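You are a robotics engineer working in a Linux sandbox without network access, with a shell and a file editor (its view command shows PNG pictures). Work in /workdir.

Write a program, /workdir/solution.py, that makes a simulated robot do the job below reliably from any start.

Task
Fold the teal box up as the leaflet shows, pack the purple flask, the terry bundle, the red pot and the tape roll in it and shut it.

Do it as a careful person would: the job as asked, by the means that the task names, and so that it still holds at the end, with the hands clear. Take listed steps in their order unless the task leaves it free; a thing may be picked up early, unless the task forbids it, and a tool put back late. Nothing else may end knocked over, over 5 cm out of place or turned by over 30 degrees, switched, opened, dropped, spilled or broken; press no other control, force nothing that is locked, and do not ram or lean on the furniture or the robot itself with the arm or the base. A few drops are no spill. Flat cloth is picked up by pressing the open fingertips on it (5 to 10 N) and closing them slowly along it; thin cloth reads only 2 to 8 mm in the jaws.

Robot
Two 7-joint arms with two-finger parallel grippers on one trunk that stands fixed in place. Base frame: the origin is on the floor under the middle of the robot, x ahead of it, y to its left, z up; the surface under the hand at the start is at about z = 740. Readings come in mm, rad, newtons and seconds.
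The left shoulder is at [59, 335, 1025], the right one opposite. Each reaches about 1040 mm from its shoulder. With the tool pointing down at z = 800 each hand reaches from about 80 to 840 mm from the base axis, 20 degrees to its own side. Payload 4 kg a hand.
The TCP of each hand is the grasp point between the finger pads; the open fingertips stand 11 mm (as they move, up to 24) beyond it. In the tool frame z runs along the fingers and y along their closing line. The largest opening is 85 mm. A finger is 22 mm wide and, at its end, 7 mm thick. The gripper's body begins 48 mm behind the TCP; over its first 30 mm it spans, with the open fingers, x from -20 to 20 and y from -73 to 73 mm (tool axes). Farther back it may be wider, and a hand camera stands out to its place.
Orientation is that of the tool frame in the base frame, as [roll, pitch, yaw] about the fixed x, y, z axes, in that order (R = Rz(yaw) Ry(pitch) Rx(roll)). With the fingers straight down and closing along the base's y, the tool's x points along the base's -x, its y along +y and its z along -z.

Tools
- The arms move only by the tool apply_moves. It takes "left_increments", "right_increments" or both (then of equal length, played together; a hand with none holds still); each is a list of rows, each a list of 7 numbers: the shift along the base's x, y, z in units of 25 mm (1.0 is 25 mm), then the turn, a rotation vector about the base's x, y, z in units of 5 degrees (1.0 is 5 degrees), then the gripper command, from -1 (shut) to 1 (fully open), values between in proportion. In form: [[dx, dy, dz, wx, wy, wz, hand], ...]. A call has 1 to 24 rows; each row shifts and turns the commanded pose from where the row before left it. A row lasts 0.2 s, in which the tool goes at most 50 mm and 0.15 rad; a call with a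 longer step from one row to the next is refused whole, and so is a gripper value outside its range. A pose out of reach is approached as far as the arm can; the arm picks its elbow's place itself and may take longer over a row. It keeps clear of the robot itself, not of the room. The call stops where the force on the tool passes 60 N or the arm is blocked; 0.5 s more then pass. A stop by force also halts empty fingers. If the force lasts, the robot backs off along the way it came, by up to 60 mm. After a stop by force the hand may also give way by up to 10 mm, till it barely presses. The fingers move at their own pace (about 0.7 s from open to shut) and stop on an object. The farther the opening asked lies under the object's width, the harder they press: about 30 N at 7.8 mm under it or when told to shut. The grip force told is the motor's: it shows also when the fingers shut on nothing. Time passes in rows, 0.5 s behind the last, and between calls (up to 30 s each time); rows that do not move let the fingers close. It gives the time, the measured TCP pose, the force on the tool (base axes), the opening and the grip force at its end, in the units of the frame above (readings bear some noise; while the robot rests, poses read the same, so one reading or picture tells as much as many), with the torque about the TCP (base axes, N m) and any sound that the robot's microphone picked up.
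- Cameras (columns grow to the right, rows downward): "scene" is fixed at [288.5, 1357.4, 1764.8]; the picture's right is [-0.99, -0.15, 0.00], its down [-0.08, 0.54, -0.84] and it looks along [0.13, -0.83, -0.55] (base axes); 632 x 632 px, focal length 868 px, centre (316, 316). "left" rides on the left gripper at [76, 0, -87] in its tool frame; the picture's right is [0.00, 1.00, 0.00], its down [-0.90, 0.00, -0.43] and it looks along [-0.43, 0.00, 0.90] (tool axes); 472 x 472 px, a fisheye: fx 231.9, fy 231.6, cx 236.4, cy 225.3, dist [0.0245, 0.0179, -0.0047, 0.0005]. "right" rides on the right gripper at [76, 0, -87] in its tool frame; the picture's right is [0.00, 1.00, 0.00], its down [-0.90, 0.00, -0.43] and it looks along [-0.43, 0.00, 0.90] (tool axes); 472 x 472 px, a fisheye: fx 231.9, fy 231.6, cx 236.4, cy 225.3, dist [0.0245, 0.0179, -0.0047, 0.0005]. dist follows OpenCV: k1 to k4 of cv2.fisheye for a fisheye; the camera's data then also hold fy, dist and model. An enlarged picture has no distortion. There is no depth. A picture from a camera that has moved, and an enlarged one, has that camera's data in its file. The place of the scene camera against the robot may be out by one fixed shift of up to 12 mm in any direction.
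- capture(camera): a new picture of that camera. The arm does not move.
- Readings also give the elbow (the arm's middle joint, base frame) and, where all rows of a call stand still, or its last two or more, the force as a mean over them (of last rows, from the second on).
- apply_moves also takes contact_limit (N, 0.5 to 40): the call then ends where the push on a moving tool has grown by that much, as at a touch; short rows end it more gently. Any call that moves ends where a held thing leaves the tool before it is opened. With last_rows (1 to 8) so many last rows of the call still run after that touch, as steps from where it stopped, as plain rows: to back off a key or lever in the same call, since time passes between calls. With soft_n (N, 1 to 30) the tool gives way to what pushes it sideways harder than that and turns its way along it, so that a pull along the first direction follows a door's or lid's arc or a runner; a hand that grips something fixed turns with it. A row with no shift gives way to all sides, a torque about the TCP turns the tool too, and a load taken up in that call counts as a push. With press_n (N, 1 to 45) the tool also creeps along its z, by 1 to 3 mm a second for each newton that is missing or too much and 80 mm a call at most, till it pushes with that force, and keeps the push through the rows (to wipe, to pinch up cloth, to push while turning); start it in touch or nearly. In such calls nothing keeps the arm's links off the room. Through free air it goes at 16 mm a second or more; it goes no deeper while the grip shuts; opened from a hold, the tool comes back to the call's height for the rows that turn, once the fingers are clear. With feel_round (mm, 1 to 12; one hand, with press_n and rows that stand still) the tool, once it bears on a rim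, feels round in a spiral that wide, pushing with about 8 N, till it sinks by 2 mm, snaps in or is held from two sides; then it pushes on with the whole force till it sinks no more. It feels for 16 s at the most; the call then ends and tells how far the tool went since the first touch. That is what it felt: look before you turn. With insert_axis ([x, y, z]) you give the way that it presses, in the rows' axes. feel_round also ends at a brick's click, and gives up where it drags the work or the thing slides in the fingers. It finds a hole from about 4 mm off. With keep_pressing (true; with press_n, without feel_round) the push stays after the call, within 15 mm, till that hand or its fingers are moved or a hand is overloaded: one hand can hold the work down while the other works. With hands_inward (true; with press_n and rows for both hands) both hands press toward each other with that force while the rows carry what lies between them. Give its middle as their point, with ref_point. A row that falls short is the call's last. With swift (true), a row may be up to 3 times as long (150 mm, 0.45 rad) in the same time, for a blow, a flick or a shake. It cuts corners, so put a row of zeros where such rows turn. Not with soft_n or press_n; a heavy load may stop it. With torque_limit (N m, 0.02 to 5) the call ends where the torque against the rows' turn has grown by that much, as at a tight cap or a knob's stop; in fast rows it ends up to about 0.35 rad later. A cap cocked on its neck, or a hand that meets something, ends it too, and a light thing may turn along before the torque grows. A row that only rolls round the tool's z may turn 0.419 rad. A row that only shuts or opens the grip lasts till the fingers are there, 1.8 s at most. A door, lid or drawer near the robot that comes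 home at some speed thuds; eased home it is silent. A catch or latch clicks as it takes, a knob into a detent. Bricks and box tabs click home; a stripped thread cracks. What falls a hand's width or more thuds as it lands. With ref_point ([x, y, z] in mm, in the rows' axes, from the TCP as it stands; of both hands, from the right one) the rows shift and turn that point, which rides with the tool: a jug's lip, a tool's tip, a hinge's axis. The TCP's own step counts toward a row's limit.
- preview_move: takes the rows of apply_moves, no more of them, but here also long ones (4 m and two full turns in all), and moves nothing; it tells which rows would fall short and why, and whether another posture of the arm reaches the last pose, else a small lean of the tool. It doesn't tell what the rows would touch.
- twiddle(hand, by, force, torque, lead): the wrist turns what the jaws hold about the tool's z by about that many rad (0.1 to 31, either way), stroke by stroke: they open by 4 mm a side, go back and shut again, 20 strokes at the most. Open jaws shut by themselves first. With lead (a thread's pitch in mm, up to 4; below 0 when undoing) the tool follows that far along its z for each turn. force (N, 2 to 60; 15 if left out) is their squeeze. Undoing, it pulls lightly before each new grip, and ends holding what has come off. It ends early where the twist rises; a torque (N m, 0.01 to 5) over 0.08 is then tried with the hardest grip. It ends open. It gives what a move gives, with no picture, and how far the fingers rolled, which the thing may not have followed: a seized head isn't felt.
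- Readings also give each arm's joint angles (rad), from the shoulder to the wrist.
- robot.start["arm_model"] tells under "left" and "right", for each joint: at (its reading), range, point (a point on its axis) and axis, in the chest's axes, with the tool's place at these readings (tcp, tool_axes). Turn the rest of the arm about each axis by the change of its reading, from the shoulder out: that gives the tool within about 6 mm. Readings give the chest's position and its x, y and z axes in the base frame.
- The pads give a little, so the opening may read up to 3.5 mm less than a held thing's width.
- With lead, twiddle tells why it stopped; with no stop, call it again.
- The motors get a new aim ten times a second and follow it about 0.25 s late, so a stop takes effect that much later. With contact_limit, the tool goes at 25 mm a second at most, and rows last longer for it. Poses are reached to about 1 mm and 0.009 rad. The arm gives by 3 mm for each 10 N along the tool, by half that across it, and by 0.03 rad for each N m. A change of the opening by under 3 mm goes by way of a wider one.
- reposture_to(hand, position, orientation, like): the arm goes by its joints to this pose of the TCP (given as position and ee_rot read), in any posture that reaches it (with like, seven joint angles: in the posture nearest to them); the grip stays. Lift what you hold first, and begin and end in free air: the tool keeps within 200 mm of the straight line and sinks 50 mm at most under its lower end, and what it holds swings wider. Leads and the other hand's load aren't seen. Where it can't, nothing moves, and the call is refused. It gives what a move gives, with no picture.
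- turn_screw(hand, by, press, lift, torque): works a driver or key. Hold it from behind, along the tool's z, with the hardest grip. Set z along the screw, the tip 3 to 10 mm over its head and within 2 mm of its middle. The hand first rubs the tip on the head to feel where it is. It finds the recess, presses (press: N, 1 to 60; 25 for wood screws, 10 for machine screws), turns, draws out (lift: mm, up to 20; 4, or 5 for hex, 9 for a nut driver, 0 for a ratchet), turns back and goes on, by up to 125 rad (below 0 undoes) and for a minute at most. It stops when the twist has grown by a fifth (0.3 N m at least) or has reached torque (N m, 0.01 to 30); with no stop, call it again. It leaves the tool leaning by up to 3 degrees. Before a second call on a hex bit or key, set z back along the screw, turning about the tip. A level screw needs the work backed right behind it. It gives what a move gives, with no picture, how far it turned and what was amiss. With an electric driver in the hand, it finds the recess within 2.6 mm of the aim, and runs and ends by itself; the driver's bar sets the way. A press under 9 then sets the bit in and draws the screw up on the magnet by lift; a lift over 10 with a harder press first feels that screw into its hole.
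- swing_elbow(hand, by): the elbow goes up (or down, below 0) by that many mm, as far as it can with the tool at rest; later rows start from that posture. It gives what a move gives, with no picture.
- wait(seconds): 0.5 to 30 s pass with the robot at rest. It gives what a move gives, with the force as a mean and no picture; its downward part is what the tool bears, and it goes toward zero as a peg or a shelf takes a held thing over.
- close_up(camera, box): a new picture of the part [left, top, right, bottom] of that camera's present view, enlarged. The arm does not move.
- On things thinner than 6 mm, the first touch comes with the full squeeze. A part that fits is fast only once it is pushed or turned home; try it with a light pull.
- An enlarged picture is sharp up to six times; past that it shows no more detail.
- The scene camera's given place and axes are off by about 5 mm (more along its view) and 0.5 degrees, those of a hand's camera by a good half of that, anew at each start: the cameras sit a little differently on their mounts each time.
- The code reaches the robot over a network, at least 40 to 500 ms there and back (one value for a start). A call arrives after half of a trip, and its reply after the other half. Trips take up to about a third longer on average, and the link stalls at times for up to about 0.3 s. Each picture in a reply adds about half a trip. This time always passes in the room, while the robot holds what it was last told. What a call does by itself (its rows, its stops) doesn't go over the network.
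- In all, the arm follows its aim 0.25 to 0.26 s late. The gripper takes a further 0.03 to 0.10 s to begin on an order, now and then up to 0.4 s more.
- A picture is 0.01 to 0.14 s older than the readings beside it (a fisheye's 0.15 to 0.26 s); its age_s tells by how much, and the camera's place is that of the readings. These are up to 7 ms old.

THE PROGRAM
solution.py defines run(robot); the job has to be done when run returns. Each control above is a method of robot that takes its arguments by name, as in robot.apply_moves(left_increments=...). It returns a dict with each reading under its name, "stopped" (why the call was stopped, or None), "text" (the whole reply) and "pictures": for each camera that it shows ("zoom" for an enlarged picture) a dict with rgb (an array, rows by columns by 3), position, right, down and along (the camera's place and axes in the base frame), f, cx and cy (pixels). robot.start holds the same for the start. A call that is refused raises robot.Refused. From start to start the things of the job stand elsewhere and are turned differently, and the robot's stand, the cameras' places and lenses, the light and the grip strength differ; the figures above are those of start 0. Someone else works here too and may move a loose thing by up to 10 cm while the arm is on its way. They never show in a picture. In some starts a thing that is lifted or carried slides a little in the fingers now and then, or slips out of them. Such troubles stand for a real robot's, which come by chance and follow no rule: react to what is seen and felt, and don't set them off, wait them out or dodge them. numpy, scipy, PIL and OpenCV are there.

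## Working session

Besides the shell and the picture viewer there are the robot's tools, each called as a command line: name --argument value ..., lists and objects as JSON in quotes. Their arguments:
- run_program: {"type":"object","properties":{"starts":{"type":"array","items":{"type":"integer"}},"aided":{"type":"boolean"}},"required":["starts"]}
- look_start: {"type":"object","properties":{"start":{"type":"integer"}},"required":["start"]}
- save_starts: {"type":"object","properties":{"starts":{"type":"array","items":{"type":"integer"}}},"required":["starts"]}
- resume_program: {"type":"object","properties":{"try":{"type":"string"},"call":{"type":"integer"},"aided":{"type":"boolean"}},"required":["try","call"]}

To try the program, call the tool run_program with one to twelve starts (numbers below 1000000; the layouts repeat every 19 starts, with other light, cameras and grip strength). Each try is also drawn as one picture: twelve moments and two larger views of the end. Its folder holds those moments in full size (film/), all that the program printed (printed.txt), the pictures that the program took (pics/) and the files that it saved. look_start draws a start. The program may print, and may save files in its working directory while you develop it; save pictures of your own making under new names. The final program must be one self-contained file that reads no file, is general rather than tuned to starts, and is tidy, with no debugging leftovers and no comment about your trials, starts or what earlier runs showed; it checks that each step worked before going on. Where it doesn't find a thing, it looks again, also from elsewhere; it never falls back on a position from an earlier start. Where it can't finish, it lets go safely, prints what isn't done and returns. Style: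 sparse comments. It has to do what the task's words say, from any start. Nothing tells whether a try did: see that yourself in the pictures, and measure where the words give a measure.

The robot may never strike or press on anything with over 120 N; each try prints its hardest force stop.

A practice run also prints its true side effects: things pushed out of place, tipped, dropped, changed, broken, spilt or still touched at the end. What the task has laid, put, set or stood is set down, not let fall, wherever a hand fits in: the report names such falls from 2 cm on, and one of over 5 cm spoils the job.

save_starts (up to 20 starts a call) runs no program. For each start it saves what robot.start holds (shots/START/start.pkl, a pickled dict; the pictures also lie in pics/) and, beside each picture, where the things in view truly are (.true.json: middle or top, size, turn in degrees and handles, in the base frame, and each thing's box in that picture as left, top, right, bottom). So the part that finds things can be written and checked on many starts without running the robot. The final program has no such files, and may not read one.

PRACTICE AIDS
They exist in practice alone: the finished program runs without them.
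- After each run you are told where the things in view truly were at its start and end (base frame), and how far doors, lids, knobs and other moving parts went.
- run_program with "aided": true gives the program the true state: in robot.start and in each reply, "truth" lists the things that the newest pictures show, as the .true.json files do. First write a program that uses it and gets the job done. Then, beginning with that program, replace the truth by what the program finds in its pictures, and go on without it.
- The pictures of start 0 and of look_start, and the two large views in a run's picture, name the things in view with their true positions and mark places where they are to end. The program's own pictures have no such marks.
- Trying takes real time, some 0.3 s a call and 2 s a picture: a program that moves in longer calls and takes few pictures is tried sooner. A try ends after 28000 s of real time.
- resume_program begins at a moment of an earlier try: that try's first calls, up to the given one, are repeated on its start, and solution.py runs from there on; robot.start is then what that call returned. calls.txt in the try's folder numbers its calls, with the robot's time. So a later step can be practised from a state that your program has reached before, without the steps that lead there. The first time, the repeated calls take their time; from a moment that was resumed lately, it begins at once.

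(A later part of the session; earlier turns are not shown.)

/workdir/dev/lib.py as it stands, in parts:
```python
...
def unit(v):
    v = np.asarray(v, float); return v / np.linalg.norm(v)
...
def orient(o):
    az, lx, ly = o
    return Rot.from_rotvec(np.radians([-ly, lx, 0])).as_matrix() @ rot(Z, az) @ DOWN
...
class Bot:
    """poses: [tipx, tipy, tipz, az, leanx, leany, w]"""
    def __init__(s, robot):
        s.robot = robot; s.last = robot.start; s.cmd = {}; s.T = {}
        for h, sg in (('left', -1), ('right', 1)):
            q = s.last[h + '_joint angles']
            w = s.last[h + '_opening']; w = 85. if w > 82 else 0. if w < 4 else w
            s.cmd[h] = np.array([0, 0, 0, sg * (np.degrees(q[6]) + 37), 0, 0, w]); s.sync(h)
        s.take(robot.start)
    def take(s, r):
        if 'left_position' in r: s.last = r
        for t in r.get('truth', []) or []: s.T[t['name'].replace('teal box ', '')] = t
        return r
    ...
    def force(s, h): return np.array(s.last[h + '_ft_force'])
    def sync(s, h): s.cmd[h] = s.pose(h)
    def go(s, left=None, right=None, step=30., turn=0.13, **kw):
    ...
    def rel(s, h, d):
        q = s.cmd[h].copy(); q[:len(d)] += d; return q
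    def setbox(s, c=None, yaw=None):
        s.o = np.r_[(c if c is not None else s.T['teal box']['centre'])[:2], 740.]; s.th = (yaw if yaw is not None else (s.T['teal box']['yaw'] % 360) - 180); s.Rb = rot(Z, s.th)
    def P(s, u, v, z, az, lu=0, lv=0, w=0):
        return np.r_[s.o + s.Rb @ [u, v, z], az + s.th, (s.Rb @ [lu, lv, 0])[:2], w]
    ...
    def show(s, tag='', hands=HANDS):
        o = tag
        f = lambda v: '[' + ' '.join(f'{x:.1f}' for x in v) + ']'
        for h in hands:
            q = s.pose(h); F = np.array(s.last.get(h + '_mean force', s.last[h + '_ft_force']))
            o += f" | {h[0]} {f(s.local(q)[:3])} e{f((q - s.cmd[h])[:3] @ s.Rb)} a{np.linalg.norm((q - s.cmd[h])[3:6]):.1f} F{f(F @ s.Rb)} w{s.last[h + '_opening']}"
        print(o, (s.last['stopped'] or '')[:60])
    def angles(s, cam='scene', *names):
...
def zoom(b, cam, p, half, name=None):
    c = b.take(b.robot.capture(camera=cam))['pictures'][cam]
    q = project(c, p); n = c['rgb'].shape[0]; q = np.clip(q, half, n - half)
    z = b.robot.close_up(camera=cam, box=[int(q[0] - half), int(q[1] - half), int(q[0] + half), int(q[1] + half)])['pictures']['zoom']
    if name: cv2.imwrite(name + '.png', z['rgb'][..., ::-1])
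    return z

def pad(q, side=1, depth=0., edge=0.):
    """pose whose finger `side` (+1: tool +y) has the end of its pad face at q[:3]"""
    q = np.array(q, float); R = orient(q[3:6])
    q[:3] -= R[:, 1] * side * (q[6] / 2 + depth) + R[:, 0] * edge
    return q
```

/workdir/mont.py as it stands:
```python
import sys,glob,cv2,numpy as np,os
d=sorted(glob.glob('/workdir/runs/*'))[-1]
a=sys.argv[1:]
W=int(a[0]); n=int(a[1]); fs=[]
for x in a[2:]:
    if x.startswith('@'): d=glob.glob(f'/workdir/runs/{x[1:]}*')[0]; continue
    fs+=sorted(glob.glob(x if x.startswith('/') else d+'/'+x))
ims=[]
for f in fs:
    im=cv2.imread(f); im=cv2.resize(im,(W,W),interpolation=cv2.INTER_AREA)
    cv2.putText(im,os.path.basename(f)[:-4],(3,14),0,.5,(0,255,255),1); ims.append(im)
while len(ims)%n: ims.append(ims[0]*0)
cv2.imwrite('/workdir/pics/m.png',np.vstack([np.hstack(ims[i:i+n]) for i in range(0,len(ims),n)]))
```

run_program --starts '[2]' --aided true

```text
start 2: the program ran to its end; ended at 39 s after 24 calls; force stops 0; side effects: kit box is still touched; picture: runs/011_start2/film.png
truly, at the start (base frame, mm): teal box middle [505.0, -83.0, 741.0], turned -179.0 degrees; purple flask middle [478.0, 158.0, 753.0], turned -169.0 degrees; teal box inside top [505.0, -85.0, 743.0], turned -179.0 degrees; terry bundle middle [628.0, 272.0, 754.0], turned 25.0 degrees; red pot middle [348.0, 116.0, 752.0], turned -64.0 degrees; tape roll middle [466.0, 253.0, 749.0], turned 114.0 degrees; teal box inner wall middle [500.0, 89.0, 741.0], turned to -0.0 degrees (shut 90.0, open 0.0); teal box right side middle [395.0, -86.0, 741.0], turned to 0.0 degrees (shut 90.0, open 0.0); teal box right back ear middle [398.0, -200.0, 741.0], turned to 0.0 degrees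 (shut 90.0, open 0.0); teal box back wall middle [508.0, -198.0, 741.0], turned to -0.0 degrees (shut 90.0, open 0.0); teal box wall top middle [501.0, 61.0, 741.0], turned to -0.0 degrees (shut 90.0, open 0.0); teal box front wall middle [502.0, 32.0, 741.0], turned to -0.0 degrees (shut 90.0, open 0.0); teal box right front ear middle [392.0, 29.0, 741.0], turned to -0.0 degrees (shut 90.0, open 0.0); teal box left side middle [614.0, -80.0, 741.0], turned to 0.0 degrees (shut 90.0, open 0.0); teal box right lid wing middle [411.0, -313.0, 741.0], turned to 0.0 degrees (shut 90.0, open 0.0); teal box left front ear middle [611.0, 35.0, 741.0], turned to -0.0 degrees (shut 90.0, open 0.0)
truly, at the end (base frame, mm): teal box middle [508.0, -84.0, 741.0], turned -178.0 degrees; purple flask middle [478.0, 158.0, 753.0], turned -169.0 degrees; teal box inside top [508.0, -86.0, 743.0], turned -178.0 degrees; terry bundle middle [628.0, 272.0, 754.0], turned 25.0 degrees; red pot middle [348.0, 116.0, 752.0], turned -64.0 degrees; tape roll middle [466.0, 253.0, 749.0], turned 114.0 degrees; teal box right side middle [398.0, -88.0, 747.0], turned to 11.3 degrees (shut 90.0, open 0.0); teal box left side middle [617.0, -80.0, 741.0], turned to 0.1 degrees (shut 90.0, open 0.0); teal box left front ear middle [613.0, 35.0, 742.0], turned to 0.0 degrees (shut 90.0, open 0.0); teal box front wall middle [503.0, 31.0, 742.0], turned to 0.0 degrees (shut 90.0, open 0.0); teal box wall top middle [502.0, 60.0, 742.0], turned to -0.0 degrees (shut 90.0, open 0.0); teal box right front ear middle [394.0, 27.0, 747.0], turned to 0.0 degrees (shut 90.0, open 0.0); teal box right back ear middle [403.0, -202.0, 747.0], turned to 0.1 degrees (shut 90.0, open 0.0); teal box left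 back ear middle [621.0, -194.0, 742.0], turned to 0.1 degrees (shut 90.0, open 0.0); teal box back wall middle [512.0, -199.0, 741.0], turned to 0.1 degrees (shut 90.0, open 0.0); teal box inner wall middle [501.0, 88.0, 742.0], turned to -0.0 degrees (shut 90.0, open 0.0)
truly, parts that move: teal box inner wall turns from 90 (shut) to 0 (open) degrees: -0 at the start, -0 to -0 on the way, -0 at the end; teal box right side turns from 90 (shut) to 0 (open) degrees: 0 at the start, 0 to 32.5 on the way, 11.3 at the end; teal box right back ear turns from 90 (shut) to 0 (open) degrees: 0 at the start, 0 to 0.1 on the way, 0.1 at the end; teal box back wall turns from 90 (shut) to 0 (open) degrees: -0 at the start, -0 to 0.1 on the way, 0.1 at the end; teal box wall top turns from 90 (shut) to 0 (open) degrees: -0 at the start, -0 to -0 on the way, -0 at the end; teal box front wall turns from 90 (shut) to 0 (open) degrees: -0 at the start, -0 to -0 on the way, 0 at the end; teal box right front ear turns from 90 (shut) to 0 (open) degrees: -0 at the start, -0 to -0 on the way, 0 at the end; teal box left side turns from 90 (shut) to 0 (open) degrees: 0 at the start, 0 to 0.1 on the way, 0.1 at the end
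press | l [54.6 19.9 5.7] e[0.1 -0.3 -0.7] a1.7 F[-2.9 3.6 28.4] w0.0 
touchR | l [54.7 19.9 5.7] e[0.2 -0.3 -0.7] a1.7 F[-4.4 4.7 41.1] w0.0 | r [-146.7 1.7 1.7] e[0.0 0.0 0.0] a0.0 F[-0.2 0.0 -0.1] w0.3 stopped in row 5 (right hand): the force on the tool changed
in | l [54.8 19.9 5.7] e[0.2 -0.3 -0.7] a1.7 F[-2.9 4.1 39.4] w0.0 | r [-139.6 0.3 1.0] e[-10.6 -0.6 2.0] a1.4 F[-15.4 -0.5 10.3] w0.3 
arc0 | r [-139.4 0.2 1.0] e[-11.4 -0.7 -0.0] a1.5 F[-15.2 0.5 6.6] w0.3 
      | box [0. 0. 1.] 0.0 0
arc10 | r [-138.1 -1.6 4.4] e[-10.7 -2.5 -3.1] a1.5 F[-12.5 -1.6 -0.2] w0.3 
     Rside=4 | box [ 1. -1.  1.] 1.0 0
arc20 | r [-136.6 -1.8 10.1] e[-10.8 -2.7 -3.6] a1.5 F[-13.1 -1.4 -0.7] w0.3 
     Rside=10 | box [ 2. -1.  1.] 1.0 0
arc30 | r [-134.7 -2.2 16.0] e[-11.6 -3.1 -3.5] a1.7 F[-14.3 -2.3 -0.6] w0.3 
     Rside=17 | box [ 2. -1.  1.] 1.0 0
arc40 | r [-131.6 -2.1 22.2] e[-12.2 -3.0 -2.6] a1.7 F[-14.7 -2.4 2.1] w0.3 
     Rside=25 | box [ 2. -1.  1.] 1.0 0
arc50 | r [-127.7 -2.2 27.8] e[-13.0 -3.1 -1.6] a1.8 F[-17.3 -3.2 5.8] w0.3 
     Rside=32 | box [ 3. -1.  1.] 1.0 0
     Rside=11 | box [ 3. -1.  1.] 1.0 0
     Rside=11 | box [ 3. -1.  1.] 1.0 0
```

```bash
cd /workdir && python3 - <<'E'
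s=open('dev/lib.py').read()
s=s.replace("s.robot = robot; s.last = robot.start; s.cmd = {}; s.T = {}","s.robot = robot; s.last = robot.start if 'left_position' in robot.start else robot.wait(seconds=.5); s.cmd = {}; s.T = {}")
s=s.replace("        s.take(robot.start)\n","        s.take(robot.start)\n        if 'teal box' not in s.T and 'truth' in robot.start or 'arm_model' not in robot.start or not robot.start.get('pictures'): s.take(robot.capture(camera='right'))\n")
open('dev/lib.py','w').write(s)
E
cat > dev/e1.py <<'E'
def run(robot):
    b = Bot(robot); b.setbox([507.7, -84.3], 1.8); P = b.P
    R = lambda u, z, l=-12: pad(P(u, -10, z, -90, l, -8, 0), 1, -7, 0)
    def push(a, r=38):
        t = np.radians(a); return R(-84 - r * np.cos(t) - 1.5 * np.sin(t), 1.5 + r * np.sin(t) - 1.5 * np.cos(t))
    b.go(right=[R(-145, 4), R(-133, 4), R(-128, 9), R(-122, 16)], step=5); b.show('a'); b.angles('right')
    b.go(right=[R(-115, 24), R(-108, 30)], step=5); b.show('a'); b.angles('right')
    for a in (70, 95, 115, 135, 155):
        b.go(right=[push(c) for c in np.arange(60, a + 1, 5)] + [push(a)] * 2); b.show(f'push{a}', ['right']); b.angles('right')
        b.go(right=[push(c) for c in np.arange(a, 59, -10)] + [R(-84 - 50, 30)] * 2); b.angles('right')
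    robot.wait(seconds=20); b.angles('right')
E
cat dev/lib.py dev/e1.py > solution.py
```

```text
(no output)
```

resume_program --try "011_start2" --call 24 --aided true

```text
start 2: the program ran to its end; ended at 95 s after 26 calls; force stops 0; side effects: kit box is still touched; picture: runs/012_start2/film.png
truly, at the start (base frame, mm): teal box middle [505.0, -83.0, 741.0], turned -179.0 degrees; purple flask middle [478.0, 158.0, 753.0], turned -169.0 degrees; teal box inside top [505.0, -85.0, 743.0], turned -179.0 degrees; terry bundle middle [628.0, 272.0, 754.0], turned 25.0 degrees; red pot middle [348.0, 116.0, 752.0], turned -64.0 degrees; tape roll middle [466.0, 253.0, 749.0], turned 114.0 degrees; teal box inner wall middle [500.0, 89.0, 741.0], turned to -0.0 degrees (shut 90.0, open 0.0); teal box right side middle [395.0, -86.0, 741.0], turned to 0.0 degrees (shut 90.0, open 0.0); teal box right back ear middle [398.0, -200.0, 741.0], turned to 0.0 degrees (shut 90.0, open 0.0); teal box back wall middle [508.0, -198.0, 741.0], turned to -0.0 degrees (shut 90.0, open 0.0); teal box wall top middle [501.0, 61.0, 741.0], turned to -0.0 degrees (shut 90.0, open 0.0); teal box front wall middle [502.0, 32.0, 741.0], turned to -0.0 degrees (shut 90.0, open 0.0); teal box right front ear middle [392.0, 29.0, 741.0], turned to -0.0 degrees (shut 90.0, open 0.0); teal box left side middle [614.0, -80.0, 741.0], turned to 0.0 degrees (shut 90.0, open 0.0); teal box right lid wing middle [411.0, -313.0, 741.0], turned to 0.0 degrees (shut 90.0, open 0.0); teal box left front ear middle [611.0, 35.0, 741.0], turned to -0.0 degrees (shut 90.0, open 0.0)
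truly, at the end (base frame, mm): teal box middle [509.0, -85.0, 741.0], turned -177.0 degrees; purple flask middle [478.0, 158.0, 753.0], turned -169.0 degrees; teal box inside top [510.0, -87.0, 743.0], turned -177.0 degrees; terry bundle middle [628.0, 272.0, 754.0], turned 25.0 degrees; red pot middle [348.0, 116.0, 752.0], turned -64.0 degrees; tape roll middle [466.0, 253.0, 749.0], turned 114.0 degrees; teal box right side middle [420.0, -89.0, 766.0], turned to 76.5 degrees (shut 90.0, open 0.0); teal box left side middle [619.0, -79.0, 742.0], turned to 0.1 degrees (shut 90.0, open 0.0); teal box left front ear middle [613.0, 35.0, 742.0], turned to 0.0 degrees (shut 90.0, open 0.0); teal box front wall middle [504.0, 30.0, 742.0], turned to 0.1 degrees (shut 90.0, open 0.0); teal box right back ear middle [423.0, -204.0, 766.0], turned to -4.4 degrees (shut 90.0, open 0.0); teal box wall top middle [502.0, 59.0, 742.0], turned to -0.0 degrees (shut 90.0, open 0.0); teal box right front ear middle [412.0, 25.0, 766.0], turned to -4.4 degrees (shut 90.0, open 0.0); teal box left back ear middle [625.0, -194.0, 742.0], turned to 0.1 degrees (shut 90.0, open 0.0); teal box back wall middle [515.0, -200.0, 742.0], turned to 0.1 degrees (shut 90.0, open 0.0); teal box inner wall middle [501.0, 87.0, 742.0], turned to -0.0 degrees (shut 90.0, open 0.0)
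truly, parts that move: teal box inner wall turns from 90 (shut) to 0 (open) degrees: -0 at the start, -0 to -0 on the way, -0 at the end; teal box right side turns from 90 (shut) to 0 (open) degrees: 0 at the start, 0 to 142.6 on the way, 76.5 at the end; teal box right back ear turns from 90 (shut) to 0 (open) degrees: 0 at the start, -16.5 to 0.1 on the way, -4.4 at the end; teal box back wall turns from 90 (shut) to 0 (open) degrees: -0 at the start, -0 to 0.1 on the way, 0.1 at the end; teal box wall top turns from 90 (shut) to 0 (open) degrees: -0 at the start, -0 to -0 on the way, -0 at the end; teal box front wall turns from 90 (shut) to 0 (open) degrees: -0 at the start, -0 to 0.1 on the way, 0.1 at the end; teal box right front ear turns from 90 (shut) to 0 (open) degrees: -0 at the start, -16.6 to -0 on the way, -4.4 at the end; teal box left side turns from 90 (shut) to 0 (open) degrees: 0 at the start, 0 to 0.1 on the way, 0.1 at the end
a | l [55.1 20.2 5.7] e[0.6 0.0 0.0] a0.2 F[0.9 2.3 38.0] w0.0 | r [-139.3 -11.0 13.0] e[-10.5 -1.1 -1.5] a1.5 F[-14.1 0.3 2.4] w0.0 
     Rside=23 | box [ 1. -1.  1.] 1.1999999999999886 0
a | l [55.6 20.1 5.7] e[1.1 -0.1 0.0] a0.2 F[1.0 1.2 37.7] w0.0 | r [-125.9 -11.3 31.2] e[-11.1 -1.5 2.7] a1.3 F[-16.7 -1.4 12.0] w0.0 
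     Rside=48 | box [ 1. -1.  1.] 1.1999999999999886 0
push70 | r [-109.7 -11.2 41.0] e[-4.5 -1.3 5.8] a0.4 F[-10.3 -4.3 16.5] w0.0 
     Rside=70 | box [ 1. -1.  1.] 1.1999999999999886 0
     Rside=34 | box [ 1. -1.  1.] 1.1999999999999886 0
push95 | r [-88.1 -8.7 52.1] e[0.9 1.2 14.1] a0.8 F[-6.5 -1.5 27.6] w0.0 
     Rside=84 | box [ 1. -1.  1.] 1.1999999999999886 0
     Rside=36 | box [ 1. -1.  1.] 1.1999999999999886 0
push115 | r [-72.3 -8.4 42.5] e[3.9 1.5 7.4] a0.8 F[0.3 -1.0 12.1] w0.0 
     Rside=110 | box [ 1. -1.  1.] 1.1999999999999886 0
     Rside=52 | box [ 1. -1.  1.] 1.1999999999999886 0
push135 | r [-65.3 -9.3 30.4] e[-0.3 0.6 2.4] a0.2 F[-3.1 0.8 2.9] w0.0 
     Rside=127 | box [ 1. -1.  1.] 1.1999999999999886 0
     Rside=67 | box [ 1. -1.  1.] 1.1999999999999886 0
push155 | r [-58.3 -9.5 22.7] e[-1.3 0.4 5.3] a0.3 F[-6.7 -2.0 13.7] w0.0 
     Rback_ear=-16 Rfront_ear=-17 Rside=143 | box [ 1. -1.  1.] 1.1999999999999886 0
     Rback_ear=-4 Rfront_ear=-4 Rside=77 | box [ 1. -1.  1.] 1.1999999999999886 0
     Rback_ear=-4 Rfront_ear=-4 Rside=76 | box [ 1. -1.  1.] 1.1999999999999886 0
```

```bash
cd /workdir && cat > dev/ops.py <<'E'

def at(q, x=0., y=0., z=0.):
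    """pose whose tool point (x, y, z), counted from the fingertips' middle, lies at q[:3]"""
    q = np.array(q, float); q[:3] -= orient(q[3:6]) @ [x, y, z]; return q
def up(q, d):
    q = np.array(q, float); q[2] += d; return q
def settle(b, h, q):
    b.go(**{h: q}); b.sync(h)
def hold(b, h, q, force, bias=(0, 0)):
    b.go(**{h: [up(q, 70), up(q, 9)]})
    b.go(**{h: [b.cmd[h]] * 9}, press_n=force, keep_pressing=True, insert_axis=[float(x) for x in unit(b.Rb @ [bias[0], bias[1], -1])])
    b.sync(h)
def release(b, h, d=90):
    b.sync(h); b.go(**{h: up(b.cmd[h], 35)}, step=15); b.show('released', [h]); b.sync(h)
    b.go(**{h: up(b.cmd[h], d - 35)})

def fold_flat(b, h, hinge, n, length, az, lean, final, preload=13., dwell=2):
    hinge = np.array(hinge, float); n = np.array(n, float)
    side = -np.sign(np.cos(np.radians(az)) * n[0] + np.sin(np.radians(az)) * n[1])
    low = 7 * np.sin(np.radians(abs(lean))); t = np.array([-n[1], n[0]]); t = t * np.sign(t.sum())
    def F(s, z, out=0.):
        return at(b.P(*(hinge + n * s), z + low, az, *(t * lean + n * out)), 11 * side)
    nw = b.Rb @ np.r_[n, 0]
    b.go(**{h: [F(length + 6, 70), F(length + 6, 4)]})
    b.go(**{h: [F(length + 6, -2.5), F(length + 1, -2.5)] + [F(length - preload, -2.5)] * 3}, step=3); b.show('in')
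    arc = lambda a, r: F(r * np.cos(np.radians(a)) - preload, length * np.sin(np.radians(a)) + 3)
    b.go(**{h: [arc(a, length) for a in (0, 5, 10, 15, 20, 25, 30, 34, 34, 34)]}, step=3); b.show('arc', [h]); b.angles(h)
    b.go(**{h: [F(length * .9, 29), F(length + 8, 25), F(length + 8, 2)]}, step=8); b.angles(h)
    d = 8
    def push(a):
        c, s = np.cos(np.radians(a)), np.sin(np.radians(a))
        if a <= 90: return F(length * c + 1.5 * s - 3 * s, max(1.5 + length * s - 1.5 * c - d + 3 * c, 1.5))
        r = length - d - 2; return F(r * c + 1.5 * s - 3 * s, 1.5 + r * s - 1.5 * c + 3 * c)
    for a0, a1 in ((10, 50), (55, 90), (95, 130), (135, final)):
        b.go(**{h: [push(a) for a in np.arange(a0, a1 + 1, 5)] + [push(a1)] * 2}); b.show(f'push{a1}', [h]); b.angles(h)
    if dwell: b.robot.wait(seconds=dwell)
    b.go(**{h: [push(a) for a in np.arange(final, 94, -10)] + [F(22, length - d), F(22, 90)]}); b.angles(h)
E
cat > dev/e1.py <<'E'
def run(robot):
    b = Bot(robot); b.setbox(); P = b.P
    b.go(left=[330, 200, 950, -180, 0, 0, 0], right=P(0, -60, 150, 0, 0, 0, 85))
    q = P(0, -60, 3, 0, 0, 0, 85)
    b.go(right=up(q, 5)); b.go(right=[b.cmd['right']] * 5, press_n=10); b.show('press', ['right'])
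    b.go(right=[b.rel('right', [-60, 0, 0])], step=8, press_n=10); b.show('drag', ['right'])
    release(b, 'right'); b.angles('right'); b.setbox()
    b.go(right=P(60, 0, 100, 0, 10, -10))
    hold(b, 'right', P(55, 0, 3, 0, 10, -10), 38, (-.25, 0)); b.show('hold')
    fold_flat(b, 'left', (-84, 0), (-1, 0), 51, -180, 10, 150, dwell=15)
    release(b, 'right'); b.angles('right'); b.setbox()
    b.go(left=P(-135, -220, 120, -180, 0, 20), right=P(55, -240, 120, 0, 10, -10))
    hold(b, 'right', P(55, -240, 3, 0, 10, -10), 38, (-.25, 0)); b.show('hold')
    fold_flat(b, 'left', (-79.5, -240), (-1, 0), 42.5, -180, 20, 180, dwell=0)
    release(b, 'right'); b.angles('right')
E
cat dev/lib.py dev/ops.py dev/e1.py > solution.py
```

```text
(no output)
```

run_program --starts '[2]' --aided true

```text
start 2: the program ran to its end; ended at 101 s after 53 calls; force stops 0; side effects: none; picture: runs/013_start2/film.png
truly, at the start (base frame, mm): teal box middle [505.0, -83.0, 741.0], turned -179.0 degrees; purple flask middle [478.0, 158.0, 753.0], turned -169.0 degrees; teal box inside top [505.0, -85.0, 743.0], turned -179.0 degrees; terry bundle middle [628.0, 272.0, 754.0], turned 25.0 degrees; red pot middle [348.0, 116.0, 752.0], turned -64.0 degrees; tape roll middle [466.0, 253.0, 749.0], turned 114.0 degrees; teal box inner wall middle [500.0, 89.0, 741.0], turned to -0.0 degrees (shut 90.0, open 0.0); teal box right side middle [395.0, -86.0, 741.0], turned to 0.0 degrees (shut 90.0, open 0.0); teal box right back ear middle [398.0, -200.0, 741.0], turned to 0.0 degrees (shut 90.0, open 0.0); teal box back wall middle [508.0, -198.0, 741.0], turned to -0.0 degrees (shut 90.0, open 0.0); teal box wall top middle [501.0, 61.0, 741.0], turned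 to -0.0 degrees (shut 90.0, open 0.0); teal box front wall middle [502.0, 32.0, 741.0], turned to -0.0 degrees (shut 90.0, open 0.0); teal box right front ear middle [392.0, 29.0, 741.0], turned to -0.0 degrees (shut 90.0, open 0.0); teal box left side middle [614.0, -80.0, 741.0], turned to 0.0 degrees (shut 90.0, open 0.0); teal box right lid wing middle [411.0, -313.0, 741.0], turned to 0.0 degrees (shut 90.0, open 0.0); teal box left front ear middle [611.0, 35.0, 741.0], turned to -0.0 degrees (shut 90.0, open 0.0)
truly, at the end (base frame, mm): teal box middle [457.0, -82.0, 742.0], turned -178.0 degrees; purple flask middle [478.0, 158.0, 753.0], turned -169.0 degrees; teal box inside top [457.0, -83.0, 743.0], turned -178.0 degrees; terry bundle middle [628.0, 272.0, 754.0], turned 25.0 degrees; red pot middle [348.0, 116.0, 752.0], turned -64.0 degrees; tape roll middle [466.0, 253.0, 749.0], turned 114.0 degrees; teal box left lid wing middle [564.0, -306.0, 742.0], turned to 0.5 degrees (shut 90.0, open 0.0); teal box lid middle [464.0, -306.0, 741.0], turned to 0.1 degrees (shut 90.0, open 0.0); teal box right lid wing middle [365.0, -313.0, 742.0], turned to 0.2 degrees (shut 90.0, open 0.0); teal box lid flap middle [468.0, -411.0, 742.0], turned to 0.3 degrees (shut 90.0, open 0.0); teal box right back ear middle [352.0, -200.0, 749.0], turned to 0.2 degrees (shut 90.0, open 0.0); teal box back wall middle [460.0, -196.0, 742.0], turned to -0.1 degrees (shut 90.0, open 0.0); teal box left back ear middle [570.0, -192.0, 742.0], turned to 0.3 degrees (shut 90.0, open 0.0); teal box right side middle [348.0, -85.0, 749.0], turned to 17.0 degrees (shut 90.0, open 0.0); teal box left side middle [566.0, -78.0, 742.0], turned to 0.3 degrees (shut 90.0, open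 0.0); leaflet middle [811.0, -148.0, 873.0], turned -108.0 degrees
truly, parts that move: teal box inner wall turns from 90 (shut) to 0 (open) degrees: -0 at the start, -0 to -0 on the way, -0 at the end; teal box right side turns from 90 (shut) to 0 (open) degrees: 0 at the start, 0 to 40.2 on the way, 17 at the end; teal box right back ear turns from 90 (shut) to 0 (open) degrees: 0 at the start, 0 to 0.2 on the way, 0.2 at the end; teal box back wall turns from 90 (shut) to 0 (open) degrees: -0 at the start, -0.1 to 0.1 on the way, -0.1 at the end; teal box wall top turns from 90 (shut) to 0 (open) degrees: -0 at the start, -0 to -0 on the way, -0 at the end; teal box front wall turns from 90 (shut) to 0 (open) degrees: -0 at the start, -0 to 0.1 on the way, 0 at the end; teal box right front ear turns from 90 (shut) to 0 (open) degrees: -0 at the start, -0 to -0 on the way, -0 at the end; teal box left side turns from 90 (shut) to 0 (open) degrees: 0 at the start, 0 to 0.3 on the way, 0.3 at the end
press | r [-1.0 -59.4 2.3] e[-1.0 0.6 -5.7] a0.1 F[-2.2 -0.7 8.0] w85.3 
drag | r [-57.4 -57.7 0.2] e[2.6 1.2 -7.8] a0.6 F[2.8 0.1 8.5] w87.3 
released | r [-59.9 -57.6 6.2] e[0.0 0.0 0.0] a0.0 F[1.2 1.1 1.5] w85.2 stopped in row 3 (right hand): the held thing left the tool;
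      | box [-45.   2.   1.] 1.0 0
hold | l [-120.8 286.7 210.0] e[-0.7 0.4 -0.0] a0.3 F[-0.2 -0.0 -0.1] w0.0 | r [52.9 -0.3 3.5] e[0.0 0.0 0.0] a0.0 F[-2.9 -3.8 26.7] w0.0 
in | l [-145.0 -0.5 0.4] e[-12.0 -0.5 1.7] a1.2 F[-16.9 1.6 7.6] w0.0 | r [53.8 0.2 3.4] e[0.9 0.5 -0.0] a0.3 F[-3.6 -5.4 40.3] w0.0 
arc | l [-131.5 -0.3 33.4] e[-7.2 -0.3 0.7] a0.9 F[-11.4 2.6 3.5] w0.0 
     Rside=40 | box [2. 1. 1.] 0.0 0
     Rside=16 | box [3. 1. 1.] 0.0 0
push50 | l [-125.8 0.1 35.1] e[0.8 0.1 0.4] a0.2 F[0.1 0.4 0.3] w0.0 
     Rside=17 | box [3. 1. 1.] 0.0 0
push90 | l [-92.6 0.2 46.2] e[0.9 0.2 0.5] a0.3 F[0.4 -0.2 0.4] w0.0 
     Rside=17 | box [3. 1. 1.] 0.0 0
push130 | l [-66.7 -0.0 33.2] e[0.8 -0.0 0.1] a0.3 F[-0.1 0.1 0.4] w0.0 
     Rside=17 | box [3. 1. 1.] 0.0 0
push150 | l [-58.0 0.3 22.2] e[0.7 0.3 0.3] a0.3 F[0.3 -0.1 0.2] w0.0 
     Rside=17 | box [3. 1. 1.] 0.0 0
     Rside=17 | box [3. 1. 1.] 0.0 0
released | r [45.4 -0.3 15.1] e[-10.4 -1.4 -23.4] a2.0 F[-0.6 0.3 0.1] w0.0 
     Rside=17 | box [-2.  0.  1.] 0.0 0
hold | l [-133.8 -219.1 121.8] e[1.2 0.9 1.8] a0.2 F[0.1 0.1 -0.1] w0.0 | r [54.6 -240.5 3.5] e[0.0 0.0 0.0] a0.0 F[-2.6 -0.3 26.9] w0.0 
in | l [-132.1 -239.6 1.2] e[-12.1 0.4 1.3] a1.3 F[-12.6 4.0 5.9] w0.0 | r [54.6 -240.5 3.5] e[0.0 0.0 0.0] a0.0 F[-3.6 -0.6 40.6] w0.0 
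arc | l [-112.0 -240.0 29.1] e[0.8 -0.0 -0.0] a0.2 F[-0.5 -0.3 -0.2] w0.0 
     Rside=17 | box [0. 0. 2.] 0.0 0
     Rside=17 | box [0. 0. 2.] 0.0 0
push50 | l [-115.7 -239.0 28.4] e[1.0 1.0 -1.0] a0.3 F[0.3 -0.2 0.3] w0.0 
     Rside=17 | box [0. 0. 2.] 0.0 0
push90 | l [-88.2 -239.9 38.3] e[0.8 0.1 -0.1] a0.3 F[0.1 0.5 -0.0] w0.0 
     Rside=17 | box [0. 0. 2.] 0.0 0
push130 | l [-67.6 -239.2 27.9] e[0.8 0.8 0.1] a0.3 F[-0.1 -0.1 0.1] w0.0 
     Rside=17 | box [0. 0. 2.] 0.0 0
push180 | l [-57.0 -238.9 3.5] e[1.0 1.1 1.1] a0.2 F[0.6 0.1 2.0] w0.0 
     Rside=17 | box [0. 0. 2.] 0.0 0
     Rside=17 | box [0. 0. 2.] 0.0 0
released | r [48.2 -240.5 16.4] e[-6.6 -0.0 -22.1] a1.1 F[0.3 -0.5 -0.2] w0.0 
     Rside=17 | box [-1.  0.  2.] 0.0 0
```

```bash
cd /workdir && cat > dev/ops.py <<'E'

def at(q, x=0., y=0., z=0.):
    """pose whose tool point (x, y, z), counted from the fingertips' middle, lies at q[:3]"""
    q = np.array(q, float); q[:3] -= orient(q[3:6]) @ [x, y, z]; return q
def up(q, d):
    q = np.array(q, float); q[2] += d; return q
def hold(b, h, q, force, bias=(0, 0)):
    b.go(**{h: [up(q, 70), up(q, 9)]})
    b.axis = [float(x) for x in unit(b.Rb @ [bias[0], bias[1], -1])]
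    b.go(**{h: [b.cmd[h]] * 9}, press_n=force, keep_pressing=True, insert_axis=b.axis)
def release(b, h, d=100):
    b.go(**{h: [b.cmd[h]] * 8}, press_n=1.5, insert_axis=b.axis); b.sync(h)
    b.go(**{h: up(b.cmd[h], 30)}, step=15); b.sync(h)
    b.go(**{h: up(b.cmd[h], d - 30)})

def fold_flat(b, h, hinge, n, length, az, final, preload=12., dwell=2):
    hinge = np.array(hinge, float); n = np.array(n, float)
    side = -np.sign(np.cos(np.radians(az)) * n[0] + np.sin(np.radians(az)) * n[1])
    def F(s, z, out=0.):
        return at(b.P(*(hinge + n * s), z, az, *(n * out)), 11 * side)
    b.go(**{h: [F(length + 6, 70), F(length + 6, 4)]})
    b.go(**{h: [F(length + 6, -2.5), F(length + 1, -2.5)] + [F(length - preload, -2.5)] * 3}, step=3); b.show('in')
    arc = lambda a, r: F(r * np.cos(np.radians(a)) - preload, length * np.sin(np.radians(a)) + 3)
    b.go(**{h: [arc(a, length) for a in (0, 5, 10, 15, 20, 25, 30, 34, 34, 34)]}, step=3); b.show('arc', [h]); b.angles(h)
    if np.linalg.norm(b.force(h)) < 3: return
    b.go(**{h: [F(length * .9, length * .55), F(length + 6, length * .5), F(length + 6, 2)]}, step=8)
    d = 9
    def push(a):
        c, s = np.cos(np.radians(a)), np.sin(np.radians(a))
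        pre = np.interp(a, [15, 35, 70], [9, 7, 2])
        if a <= 90: return F(length * c - pre, max(1.5 + length * s - d + 2 * c, 1.5), np.interp(a, [15, 50], [0, 0]))
        r = length - d; return F(r * c - 2 * s, 1.5 + r * s - np.interp(a, [90, 160, 180], [0, 1, -2.5]) * -c)
    b.go(**{h: F(length * .96 - 9, 2)}, step=5)
    for a0, a1 in ((15, 50), (55, 90), (95, 130), (135, final)):
        b.go(**{h: [push(a) for a in np.arange(a0, a1 + 1, 5)] + [push(a1)] * 2}); b.show(f'push{a1}', [h]); b.angles(h)
    if dwell: b.robot.wait(seconds=dwell)
    b.go(**{h: [push(a) for a in np.arange(final, 94, -10)] + [F(22, length - d), F(22, 90)]}); b.angles(h)
E
cat > dev/e1.py <<'E'
def run(robot):
    b = Bot(robot); b.setbox(); P = b.P
    b.go(left=[330, 200, 950, 0, 0, 0, 0], right=P(0, -60, 150, 180, 0, 0, 0))
    q = P(0, -60, 3, 180, 0, 0, 0)
    b.go(right=up(q, 5)); b.go(right=[b.cmd['right']] * 5, press_n=10); b.show('press', ['right'])
    b.go(right=[b.rel('right', [-70, 0, 0])], step=8, press_n=10); b.show('drag', ['right']); b.axis = [0, 0, -1]
    release(b, 'right'); b.angles('right'); b.setbox()
    b.go(right=P(-150, 0, 120, 180), left=P(40, 0, 120, 0, 8, 20))
    hold(b, 'left', P(40, 0, 5, 0, 8, 20), 38, (-.25, 0.1)); b.show('hold')
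    fold_flat(b, 'right', (-84, 0), (-1, 0), 51, 180, 150, dwell=15)
    release(b, 'left'); b.angles('right'); b.setbox()
    b.go(right=P(-135, -240, 120, 180), left=P(35, -240, 120, 0, 0, 30))
    hold(b, 'left', P(35, -240, 6, 0, 0, 30), 38, (-.25, 0.1)); b.show('hold')
    fold_flat(b, 'right', (-79.5, -240), (-1, 0), 42.5, 180, 180, dwell=0)
    release(b, 'left'); b.angles('right')
E
cat dev/lib.py dev/ops.py dev/e1.py > solution.py
```

```text
(no output)
```

run_program --starts '[2]' --aided true

```text
start 2: the program ran to its end; ended at 92 s after 44 calls; force stops 0; side effects: none; picture: runs/014_start2/film.png
truly, at the start (base frame, mm): teal box middle [505.0, -83.0, 741.0], turned -179.0 degrees; purple flask middle [478.0, 158.0, 753.0], turned -169.0 degrees; teal box inside top [505.0, -85.0, 743.0], turned -179.0 degrees; terry bundle middle [628.0, 272.0, 754.0], turned 25.0 degrees; red pot middle [348.0, 116.0, 752.0], turned -64.0 degrees; tape roll middle [466.0, 253.0, 749.0], turned 114.0 degrees; teal box inner wall middle [500.0, 89.0, 741.0], turned to -0.0 degrees (shut 90.0, open 0.0); teal box right side middle [395.0, -86.0, 741.0], turned to 0.0 degrees (shut 90.0, open 0.0); teal box right back ear middle [398.0, -200.0, 741.0], turned to 0.0 degrees (shut 90.0, open 0.0); teal box back wall middle [508.0, -198.0, 741.0], turned to -0.0 degrees (shut 90.0, open 0.0); teal box wall top middle [501.0, 61.0, 741.0], turned to -0.0 degrees (shut 90.0, open 0.0); teal box front wall middle [502.0, 32.0, 741.0], turned to -0.0 degrees (shut 90.0, open 0.0); teal box right front ear middle [392.0, 29.0, 741.0], turned to -0.0 degrees (shut 90.0, open 0.0); teal box left side middle [614.0, -80.0, 741.0], turned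 to 0.0 degrees (shut 90.0, open 0.0); teal box right lid wing middle [411.0, -313.0, 741.0], turned to 0.0 degrees (shut 90.0, open 0.0); teal box left front ear middle [611.0, 35.0, 741.0], turned to -0.0 degrees (shut 90.0, open 0.0)
truly, at the end (base frame, mm): teal box middle [458.0, -83.0, 742.0], turned -178.0 degrees; purple flask middle [478.0, 158.0, 753.0], turned -169.0 degrees; teal box inside top [458.0, -85.0, 743.0], turned -178.0 degrees; terry bundle middle [628.0, 272.0, 754.0], turned 25.0 degrees; red pot middle [348.0, 116.0, 752.0], turned -64.0 degrees; tape roll middle [466.0, 253.0, 749.0], turned 114.0 degrees; teal box right lid wing middle [367.0, -314.0, 742.0], turned to 0.1 degrees (shut 90.0, open 0.0); teal box lid middle [466.0, -307.0, 741.0], turned to 0.0 degrees (shut 90.0, open 0.0); teal box right back ear middle [370.0, -200.0, 767.0], turned to -12.6 degrees (shut 90.0, open 0.0); teal box left lid wing middle [566.0, -307.0, 742.0], turned to 0.3 degrees (shut 90.0, open 0.0); teal box lid flap middle [470.0, -412.0, 742.0], turned to 0.2 degrees (shut 90.0, open 0.0); teal box back wall middle [462.0, -198.0, 742.0], turned to -0.0 degrees (shut 90.0, open 0.0); teal box left back ear middle [571.0, -193.0, 742.0], turned to 0.2 degrees (shut 90.0, open 0.0); teal box right side middle [372.0, -86.0, 767.0], turned to 86.9 degrees (shut 90.0, open 0.0); teal box left side middle [567.0, -79.0, 742.0], turned to 0.3 degrees (shut 90.0, open 0.0); leaflet middle [811.0, -148.0, 873.0], turned -108.0 degrees
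truly, parts that move: teal box inner wall turns from 90 (shut) to 0 (open) degrees: -0 at the start, -0 to -0 on the way, -0 at the end; teal box right side turns from 90 (shut) to 0 (open) degrees: 0 at the start, 0 to 145.9 on the way, 86.9 at the end; teal box right back ear turns from 90 (shut) to 0 (open) degrees: 0 at the start, -27.1 to 0.1 on the way, -12.6 at the end; teal box back wall turns from 90 (shut) to 0 (open) degrees: -0 at the start, -0.1 to 0.1 on the way, -0 at the end; teal box wall top turns from 90 (shut) to 0 (open) degrees: -0 at the start, -0 to -0 on the way, -0 at the end; teal box front wall turns from 90 (shut) to 0 (open) degrees: -0 at the start, -0 to 0.1 on the way, 0.1 at the end; teal box right front ear turns from 90 (shut) to 0 (open) degrees: -0 at the start, -27.1 to 0.2 on the way, -12.7 at the end; teal box left side turns from 90 (shut) to 0 (open) degrees: 0 at the start, 0 to 0.3 on the way, 0.3 at the end
press | r [-1.3 -59.8 2.4] e[-1.3 0.2 -5.6] a0.3 F[-1.7 -1.1 7.6] w0.0 
drag | r [-67.3 -56.9 2.5] e[2.7 1.8 -5.5] a0.6 F[3.7 -0.5 10.8] w0.0 
      | box [-49.   2.   1.] 1.0 0
hold | l [38.1 0.6 3.5] e[-1.9 0.6 -10.5] a2.1 F[-2.0 5.2 24.4] w0.0 | r [-152.0 0.7 120.2] e[-2.0 0.7 0.2] a0.2 F[0.1 -0.0 -0.0] w0.0 
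in | l [38.9 0.0 3.4] e[-1.1 0.0 -10.6] a2.2 F[-1.9 7.1 38.7] w0.0 | r [-145.6 1.7 -0.0] e[-11.6 1.7 2.5] a1.2 F[-19.9 0.3 12.8] w0.0 
arc | r [-132.8 0.1 31.0] e[-7.5 0.1 -0.5] a1.0 F[-12.1 -1.2 3.4] w0.0 
     Rside=38 | box [ 3. -1.  1.] 0.0 0
push50 | r [-125.6 -0.0 31.6] e[-2.7 -0.0 -1.3] a0.4 F[-3.8 0.1 -1.1] w0.0 
     Rside=50 | box [ 3. -1.  1.] 0.0 0
push90 | r [-94.8 0.8 43.1] e[-1.8 0.8 -0.4] a0.3 F[-3.8 -0.2 1.5] w0.0 
     Rside=88 | box [ 3. -1.  1.] 0.0 0
push130 | r [-67.6 1.0 35.0] e[-1.1 1.0 1.7] a0.1 F[-2.1 0.5 3.0] w0.0 
     Rside=127 | box [ 3. -1.  1.] 0.0 0
push150 | r [-59.1 1.0 26.6] e[-1.5 1.0 4.8] a0.1 F[-7.1 -1.2 12.2] w0.0 
     Rback_ear=-20 Rfront_ear=-20 Rside=144 | box [ 3. -1.  1.] 0.0 0
     Rback_ear=-13 Rfront_ear=-13 Rside=87 | box [ 3. -2.  1.] 0.0 0
     Rback_ear=-13 Rfront_ear=-13 Rside=87 | box [-0. -1.  1.] 0.0 0
hold | l [32.8 -240.5 3.1] e[-2.2 -0.5 -11.9] a2.2 F[-1.3 6.6 19.4] w0.0 | r [-135.6 -238.4 120.3] e[-0.6 1.6 0.3] a0.2 F[0.0 -0.2 -0.1] w0.0 
in | l [32.9 -240.8 3.0] e[-2.1 -0.8 -12.0] a2.2 F[-3.0 13.2 40.0] w0.0 | r [-131.5 -239.7 -0.2] e[-10.5 0.3 2.3] a0.9 F[-13.8 1.3 12.6] w0.0 
arc | r [-114.3 -239.1 26.3] e[-0.5 0.9 -0.5] a0.2 F[0.1 0.2 0.0] w0.0 
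     Rback_ear=-13 Rside=87 | box [ 2. -1.  2.] 0.0 0
     Rback_ear=-13 Rside=87 | box [ 2. -0.  2.] 0.0 0
```

```bash
cd /workdir && sed -n 26,44p runs/014_start2/calls.txt | tr '\n' ';'; cat > dev/e1.py <<'E'
def run(robot):
    b = Bot(robot); b.setbox([456, -82.5], 2); P = b.P; h = 'right'
    F = lambda s, z: at(b.P(-79.5 - s, -240, z, 180), -11)
    b.go(right=[F(48, 4)]); b.angles(h, 'right lid wing')
    zoom(b, h, F(42, 0)[:3] + [11, 0, 0], 40)
    b.go(right=[F(48, -2), F(43, -2)] + [F(29, -2)] * 3, step=3); b.show('in')
    zoom(b, h, F(42, 0)[:3] + [11, 0, 0], 40)
    for z in (2, 5, 8, 11, 14, 17):
        b.go(right=[F(np.sqrt(42.5**2 - z**2) - 13.5, z)] * 3, step=3); b.show('up', [h]); b.angles(h, 'right lid wing')
        if b.force(h)[0] > -2: break
    zoom(b, h, F(42, 0)[:3] + [11, 0, 0], 40)
E
cat dev/lib.py dev/ops.py dev/e1.py > solution.py
```

```text
26 47.2 s capture;27 62.9 s wait;28 65.5 s apply_moves;29 65.5 s capture;30 67.8 s apply_moves;31 68.8 s apply_moves;32 70.0 s apply_moves;33 70.1 s capture;34 73.3 s apply_moves;35 75.6 s apply_moves;36 78.0 s apply_moves;37 80.4 s apply_moves;38 83.4 s apply_moves;39 87.4 s apply_moves;40 87.5 s capture;41 89.7 s apply_moves;42 90.9 s apply_moves;43 92.2 s apply_moves;44 92.3 s capture;
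```

resume_program --try "014_start2" --call 37 --aided true

```text
start 2: the program ran to its end; ended at 92 s after 22 calls; force stops 0; side effects: kit box lid is still touched; kit box right dust is still touched; picture: runs/015_start2/film.png
truly, at the start (base frame, mm): teal box middle [505.0, -83.0, 741.0], turned -179.0 degrees; purple flask middle [478.0, 158.0, 753.0], turned -169.0 degrees; teal box inside top [505.0, -85.0, 743.0], turned -179.0 degrees; terry bundle middle [628.0, 272.0, 754.0], turned 25.0 degrees; red pot middle [348.0, 116.0, 752.0], turned -64.0 degrees; tape roll middle [466.0, 253.0, 749.0], turned 114.0 degrees; teal box inner wall middle [500.0, 89.0, 741.0], turned to -0.0 degrees (shut 90.0, open 0.0); teal box right side middle [395.0, -86.0, 741.0], turned to 0.0 degrees (shut 90.0, open 0.0); teal box right back ear middle [398.0, -200.0, 741.0], turned to 0.0 degrees (shut 90.0, open 0.0); teal box back wall middle [508.0, -198.0, 741.0], turned to -0.0 degrees (shut 90.0, open 0.0); teal box wall top middle [501.0, 61.0, 741.0], turned to -0.0 degrees (shut 90.0, open 0.0); teal box front wall middle [502.0, 32.0, 741.0], turned to -0.0 degrees (shut 90.0, open 0.0); teal box right front ear middle [392.0, 29.0, 741.0], turned to -0.0 degrees (shut 90.0, open 0.0); teal box left side middle [614.0, -80.0, 741.0], turned to 0.0 degrees (shut 90.0, open 0.0); teal box right lid wing middle [411.0, -313.0, 741.0], turned to 0.0 degrees (shut 90.0, open 0.0); teal box left front ear middle [611.0, 35.0, 741.0], turned to -0.0 degrees (shut 90.0, open 0.0)
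truly, at the end (base frame, mm): teal box middle [460.0, -84.0, 742.0], turned -178.0 degrees; purple flask middle [478.0, 158.0, 753.0], turned -169.0 degrees; teal box inside top [460.0, -86.0, 743.0], turned -178.0 degrees; terry bundle middle [628.0, 272.0, 754.0], turned 25.0 degrees; red pot middle [348.0, 116.0, 752.0], turned -64.0 degrees; tape roll middle [466.0, 253.0, 749.0], turned 114.0 degrees; teal box lid middle [468.0, -308.0, 741.0], turned to 0.1 degrees (shut 90.0, open 0.0); teal box right lid wing middle [370.0, -315.0, 748.0], turned to 19.3 degrees (shut 90.0, open 0.0); teal box left lid wing middle [568.0, -308.0, 741.0], turned to 0.3 degrees (shut 90.0, open 0.0); teal box lid flap middle [472.0, -413.0, 741.0], turned to 0.2 degrees (shut 90.0, open 0.0); teal box back wall middle [464.0, -199.0, 741.0], turned to -0.1 degrees (shut 90.0, open 0.0); teal box right back ear middle [374.0, -201.0, 767.0], turned to -9.3 degrees (shut 90.0, open 0.0); teal box left back ear middle [573.0, -194.0, 742.0], turned to 0.2 degrees (shut 90.0, open 0.0); teal box left side middle [569.0, -80.0, 742.0], turned to 0.2 degrees (shut 90.0, open 0.0); teal box right side middle [374.0, -87.0, 767.0], turned to 85.7 degrees (shut 90.0, open 0.0); teal box front wall middle [455.0, 30.0, 742.0], turned to 0.1 degrees (shut 90.0, open 0.0)
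truly, parts that move: teal box inner wall turns from 90 (shut) to 0 (open) degrees: -0 at the start, -0 to -0 on the way, -0 at the end; teal box right side turns from 90 (shut) to 0 (open) degrees: 0 at the start, 0 to 144 on the way, 85.7 at the end; teal box right back ear turns from 90 (shut) to 0 (open) degrees: 0 at the start, -21.8 to 0.1 on the way, -9.3 at the end; teal box back wall turns from 90 (shut) to 0 (open) degrees: -0 at the start, -0.1 to 0.1 on the way, -0.1 at the end; teal box wall top turns from 90 (shut) to 0 (open) degrees: -0 at the start, -0 to -0 on the way, -0 at the end; teal box front wall turns from 90 (shut) to 0 (open) degrees: -0 at the start, -0 to 0.2 on the way, 0.1 at the end; teal box right front ear turns from 90 (shut) to 0 (open) degrees: -0 at the start, -21.8 to -0 on the way, -9.4 at the end; teal box left side turns from 90 (shut) to 0 (open) degrees: 0 at the start, 0 to 0.2 on the way, 0.2 at the end
     Rback_ear=-9 Rlid_wing=0 Rside=86 | box [ 2. -1.  2.] 0.0 0
in | l [32.9 -241.3 3.0] e[0.1 -0.2 0.0] a0.1 F[-2.3 11.4 39.3] w0.0 | r [-131.0 -239.9 -0.1] e[-11.5 0.1 1.9] a1.2 F[-16.7 0.7 13.7] w0.0 
up | r [-129.7 -240.8 -0.0] e[-10.3 -0.8 -2.0] a1.3 F[-12.6 -0.1 1.0] w0.0 
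     Rback_ear=-9 Rlid_wing=0 Rside=86 | box [ 3. -2.  2.] 0.0 0
up | r [-129.4 -240.8 2.3] e[-10.2 -0.8 -2.7] a1.3 F[-12.1 -1.0 -0.8] w0.0 
     Rback_ear=-9 Rlid_wing=4 Rside=86 | box [ 3. -2.  2.] 0.0 0
up | r [-128.8 -241.0 5.4] e[-10.0 -1.0 -2.6] a1.4 F[-12.6 -0.5 -1.3] w0.0 
     Rback_ear=-9 Rlid_wing=8 Rside=86 | box [ 3. -2.  2.] 0.0 0
up | r [-128.4 -241.4 8.0] e[-10.3 -1.4 -3.0] a1.4 F[-11.6 -1.0 -1.8] w0.0 
     Rback_ear=-9 Rlid_wing=11 Rside=86 | box [ 4. -2.  2.] 0.0 0
up | r [-127.7 -241.0 11.0] e[-10.6 -1.0 -3.0] a1.5 F[-13.0 -1.3 -2.0] w0.0 
     Rback_ear=-9 Rlid_wing=15 Rside=86 | box [ 4. -2.  2.] 0.0 0
up | r [-126.6 -241.1 14.1] e[-10.7 -1.1 -2.9] a1.5 F[-13.2 -0.6 -1.1] w0.0 
     Rback_ear=-9 Rlid_wing=19 Rside=86 | box [ 4. -2.  2.] 0.0 0
```

```bash
cd /workdir && python3 mont.py 400 3 'pics/*zoom.png'
```

```text
(no output)
```

View /workdir/pics/m.png

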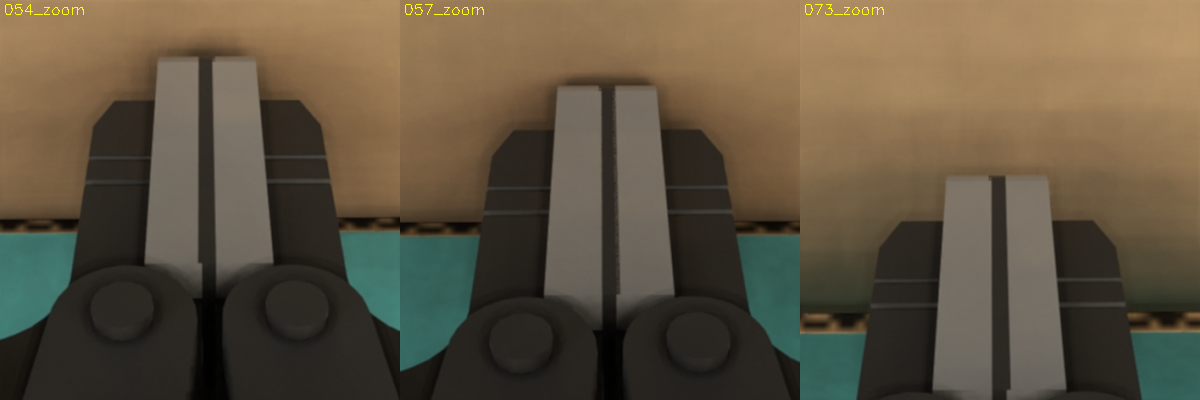

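```bash
cd /workdir && cat > dev/e1.py <<'E'
def run(robot):
    b = Bot(robot); b.setbox([456, -82.5], 2); P = b.P; h = 'right'
    for u, v, z, l in ((-65, -300, 3, 0), (-65, -280, 3, 15), (-140, -360, 0, 0)):
        q = P(u, v, z + 3, 180, -l, 0)
        b.go(right=[up(q, 30), q]); b.go(right=[b.cmd[h]] * 8, press_n=10, insert_axis=[0, 0, -1])
        for i in range(2):
            b.go(right=b.rel(h, [0, 20, 0]), step=2, press_n=10, insert_axis=[0, 0, -1]); b.show('slide', [h]); print(b.force(h))
        b.axis = [0, 0, -1]; release(b, h, 40)
    b.go(right=P(-140, -200, 120, 180)); b.angles(h)
    # pinch the side and pull up
    b.go(right=[P(-85, -20, 120, 90, 0, 0, 30), P(-85, -20, 30, 90, 0, 0, 30)])
    b.go(right=[P(-85, -20, 30, 90, 0, 0, 0)] * 5); b.show('pinch', [h]); print(b.last['right_grasp_force'])
    for i in range(3):
        b.go(right=[b.rel(h, [0, 8, 0])] * 3, step=2); b.show('pull', [h]); b.angles(h)
E
cat dev/lib.py dev/ops.py dev/e1.py > solution.py
```

```text
(no output)
```

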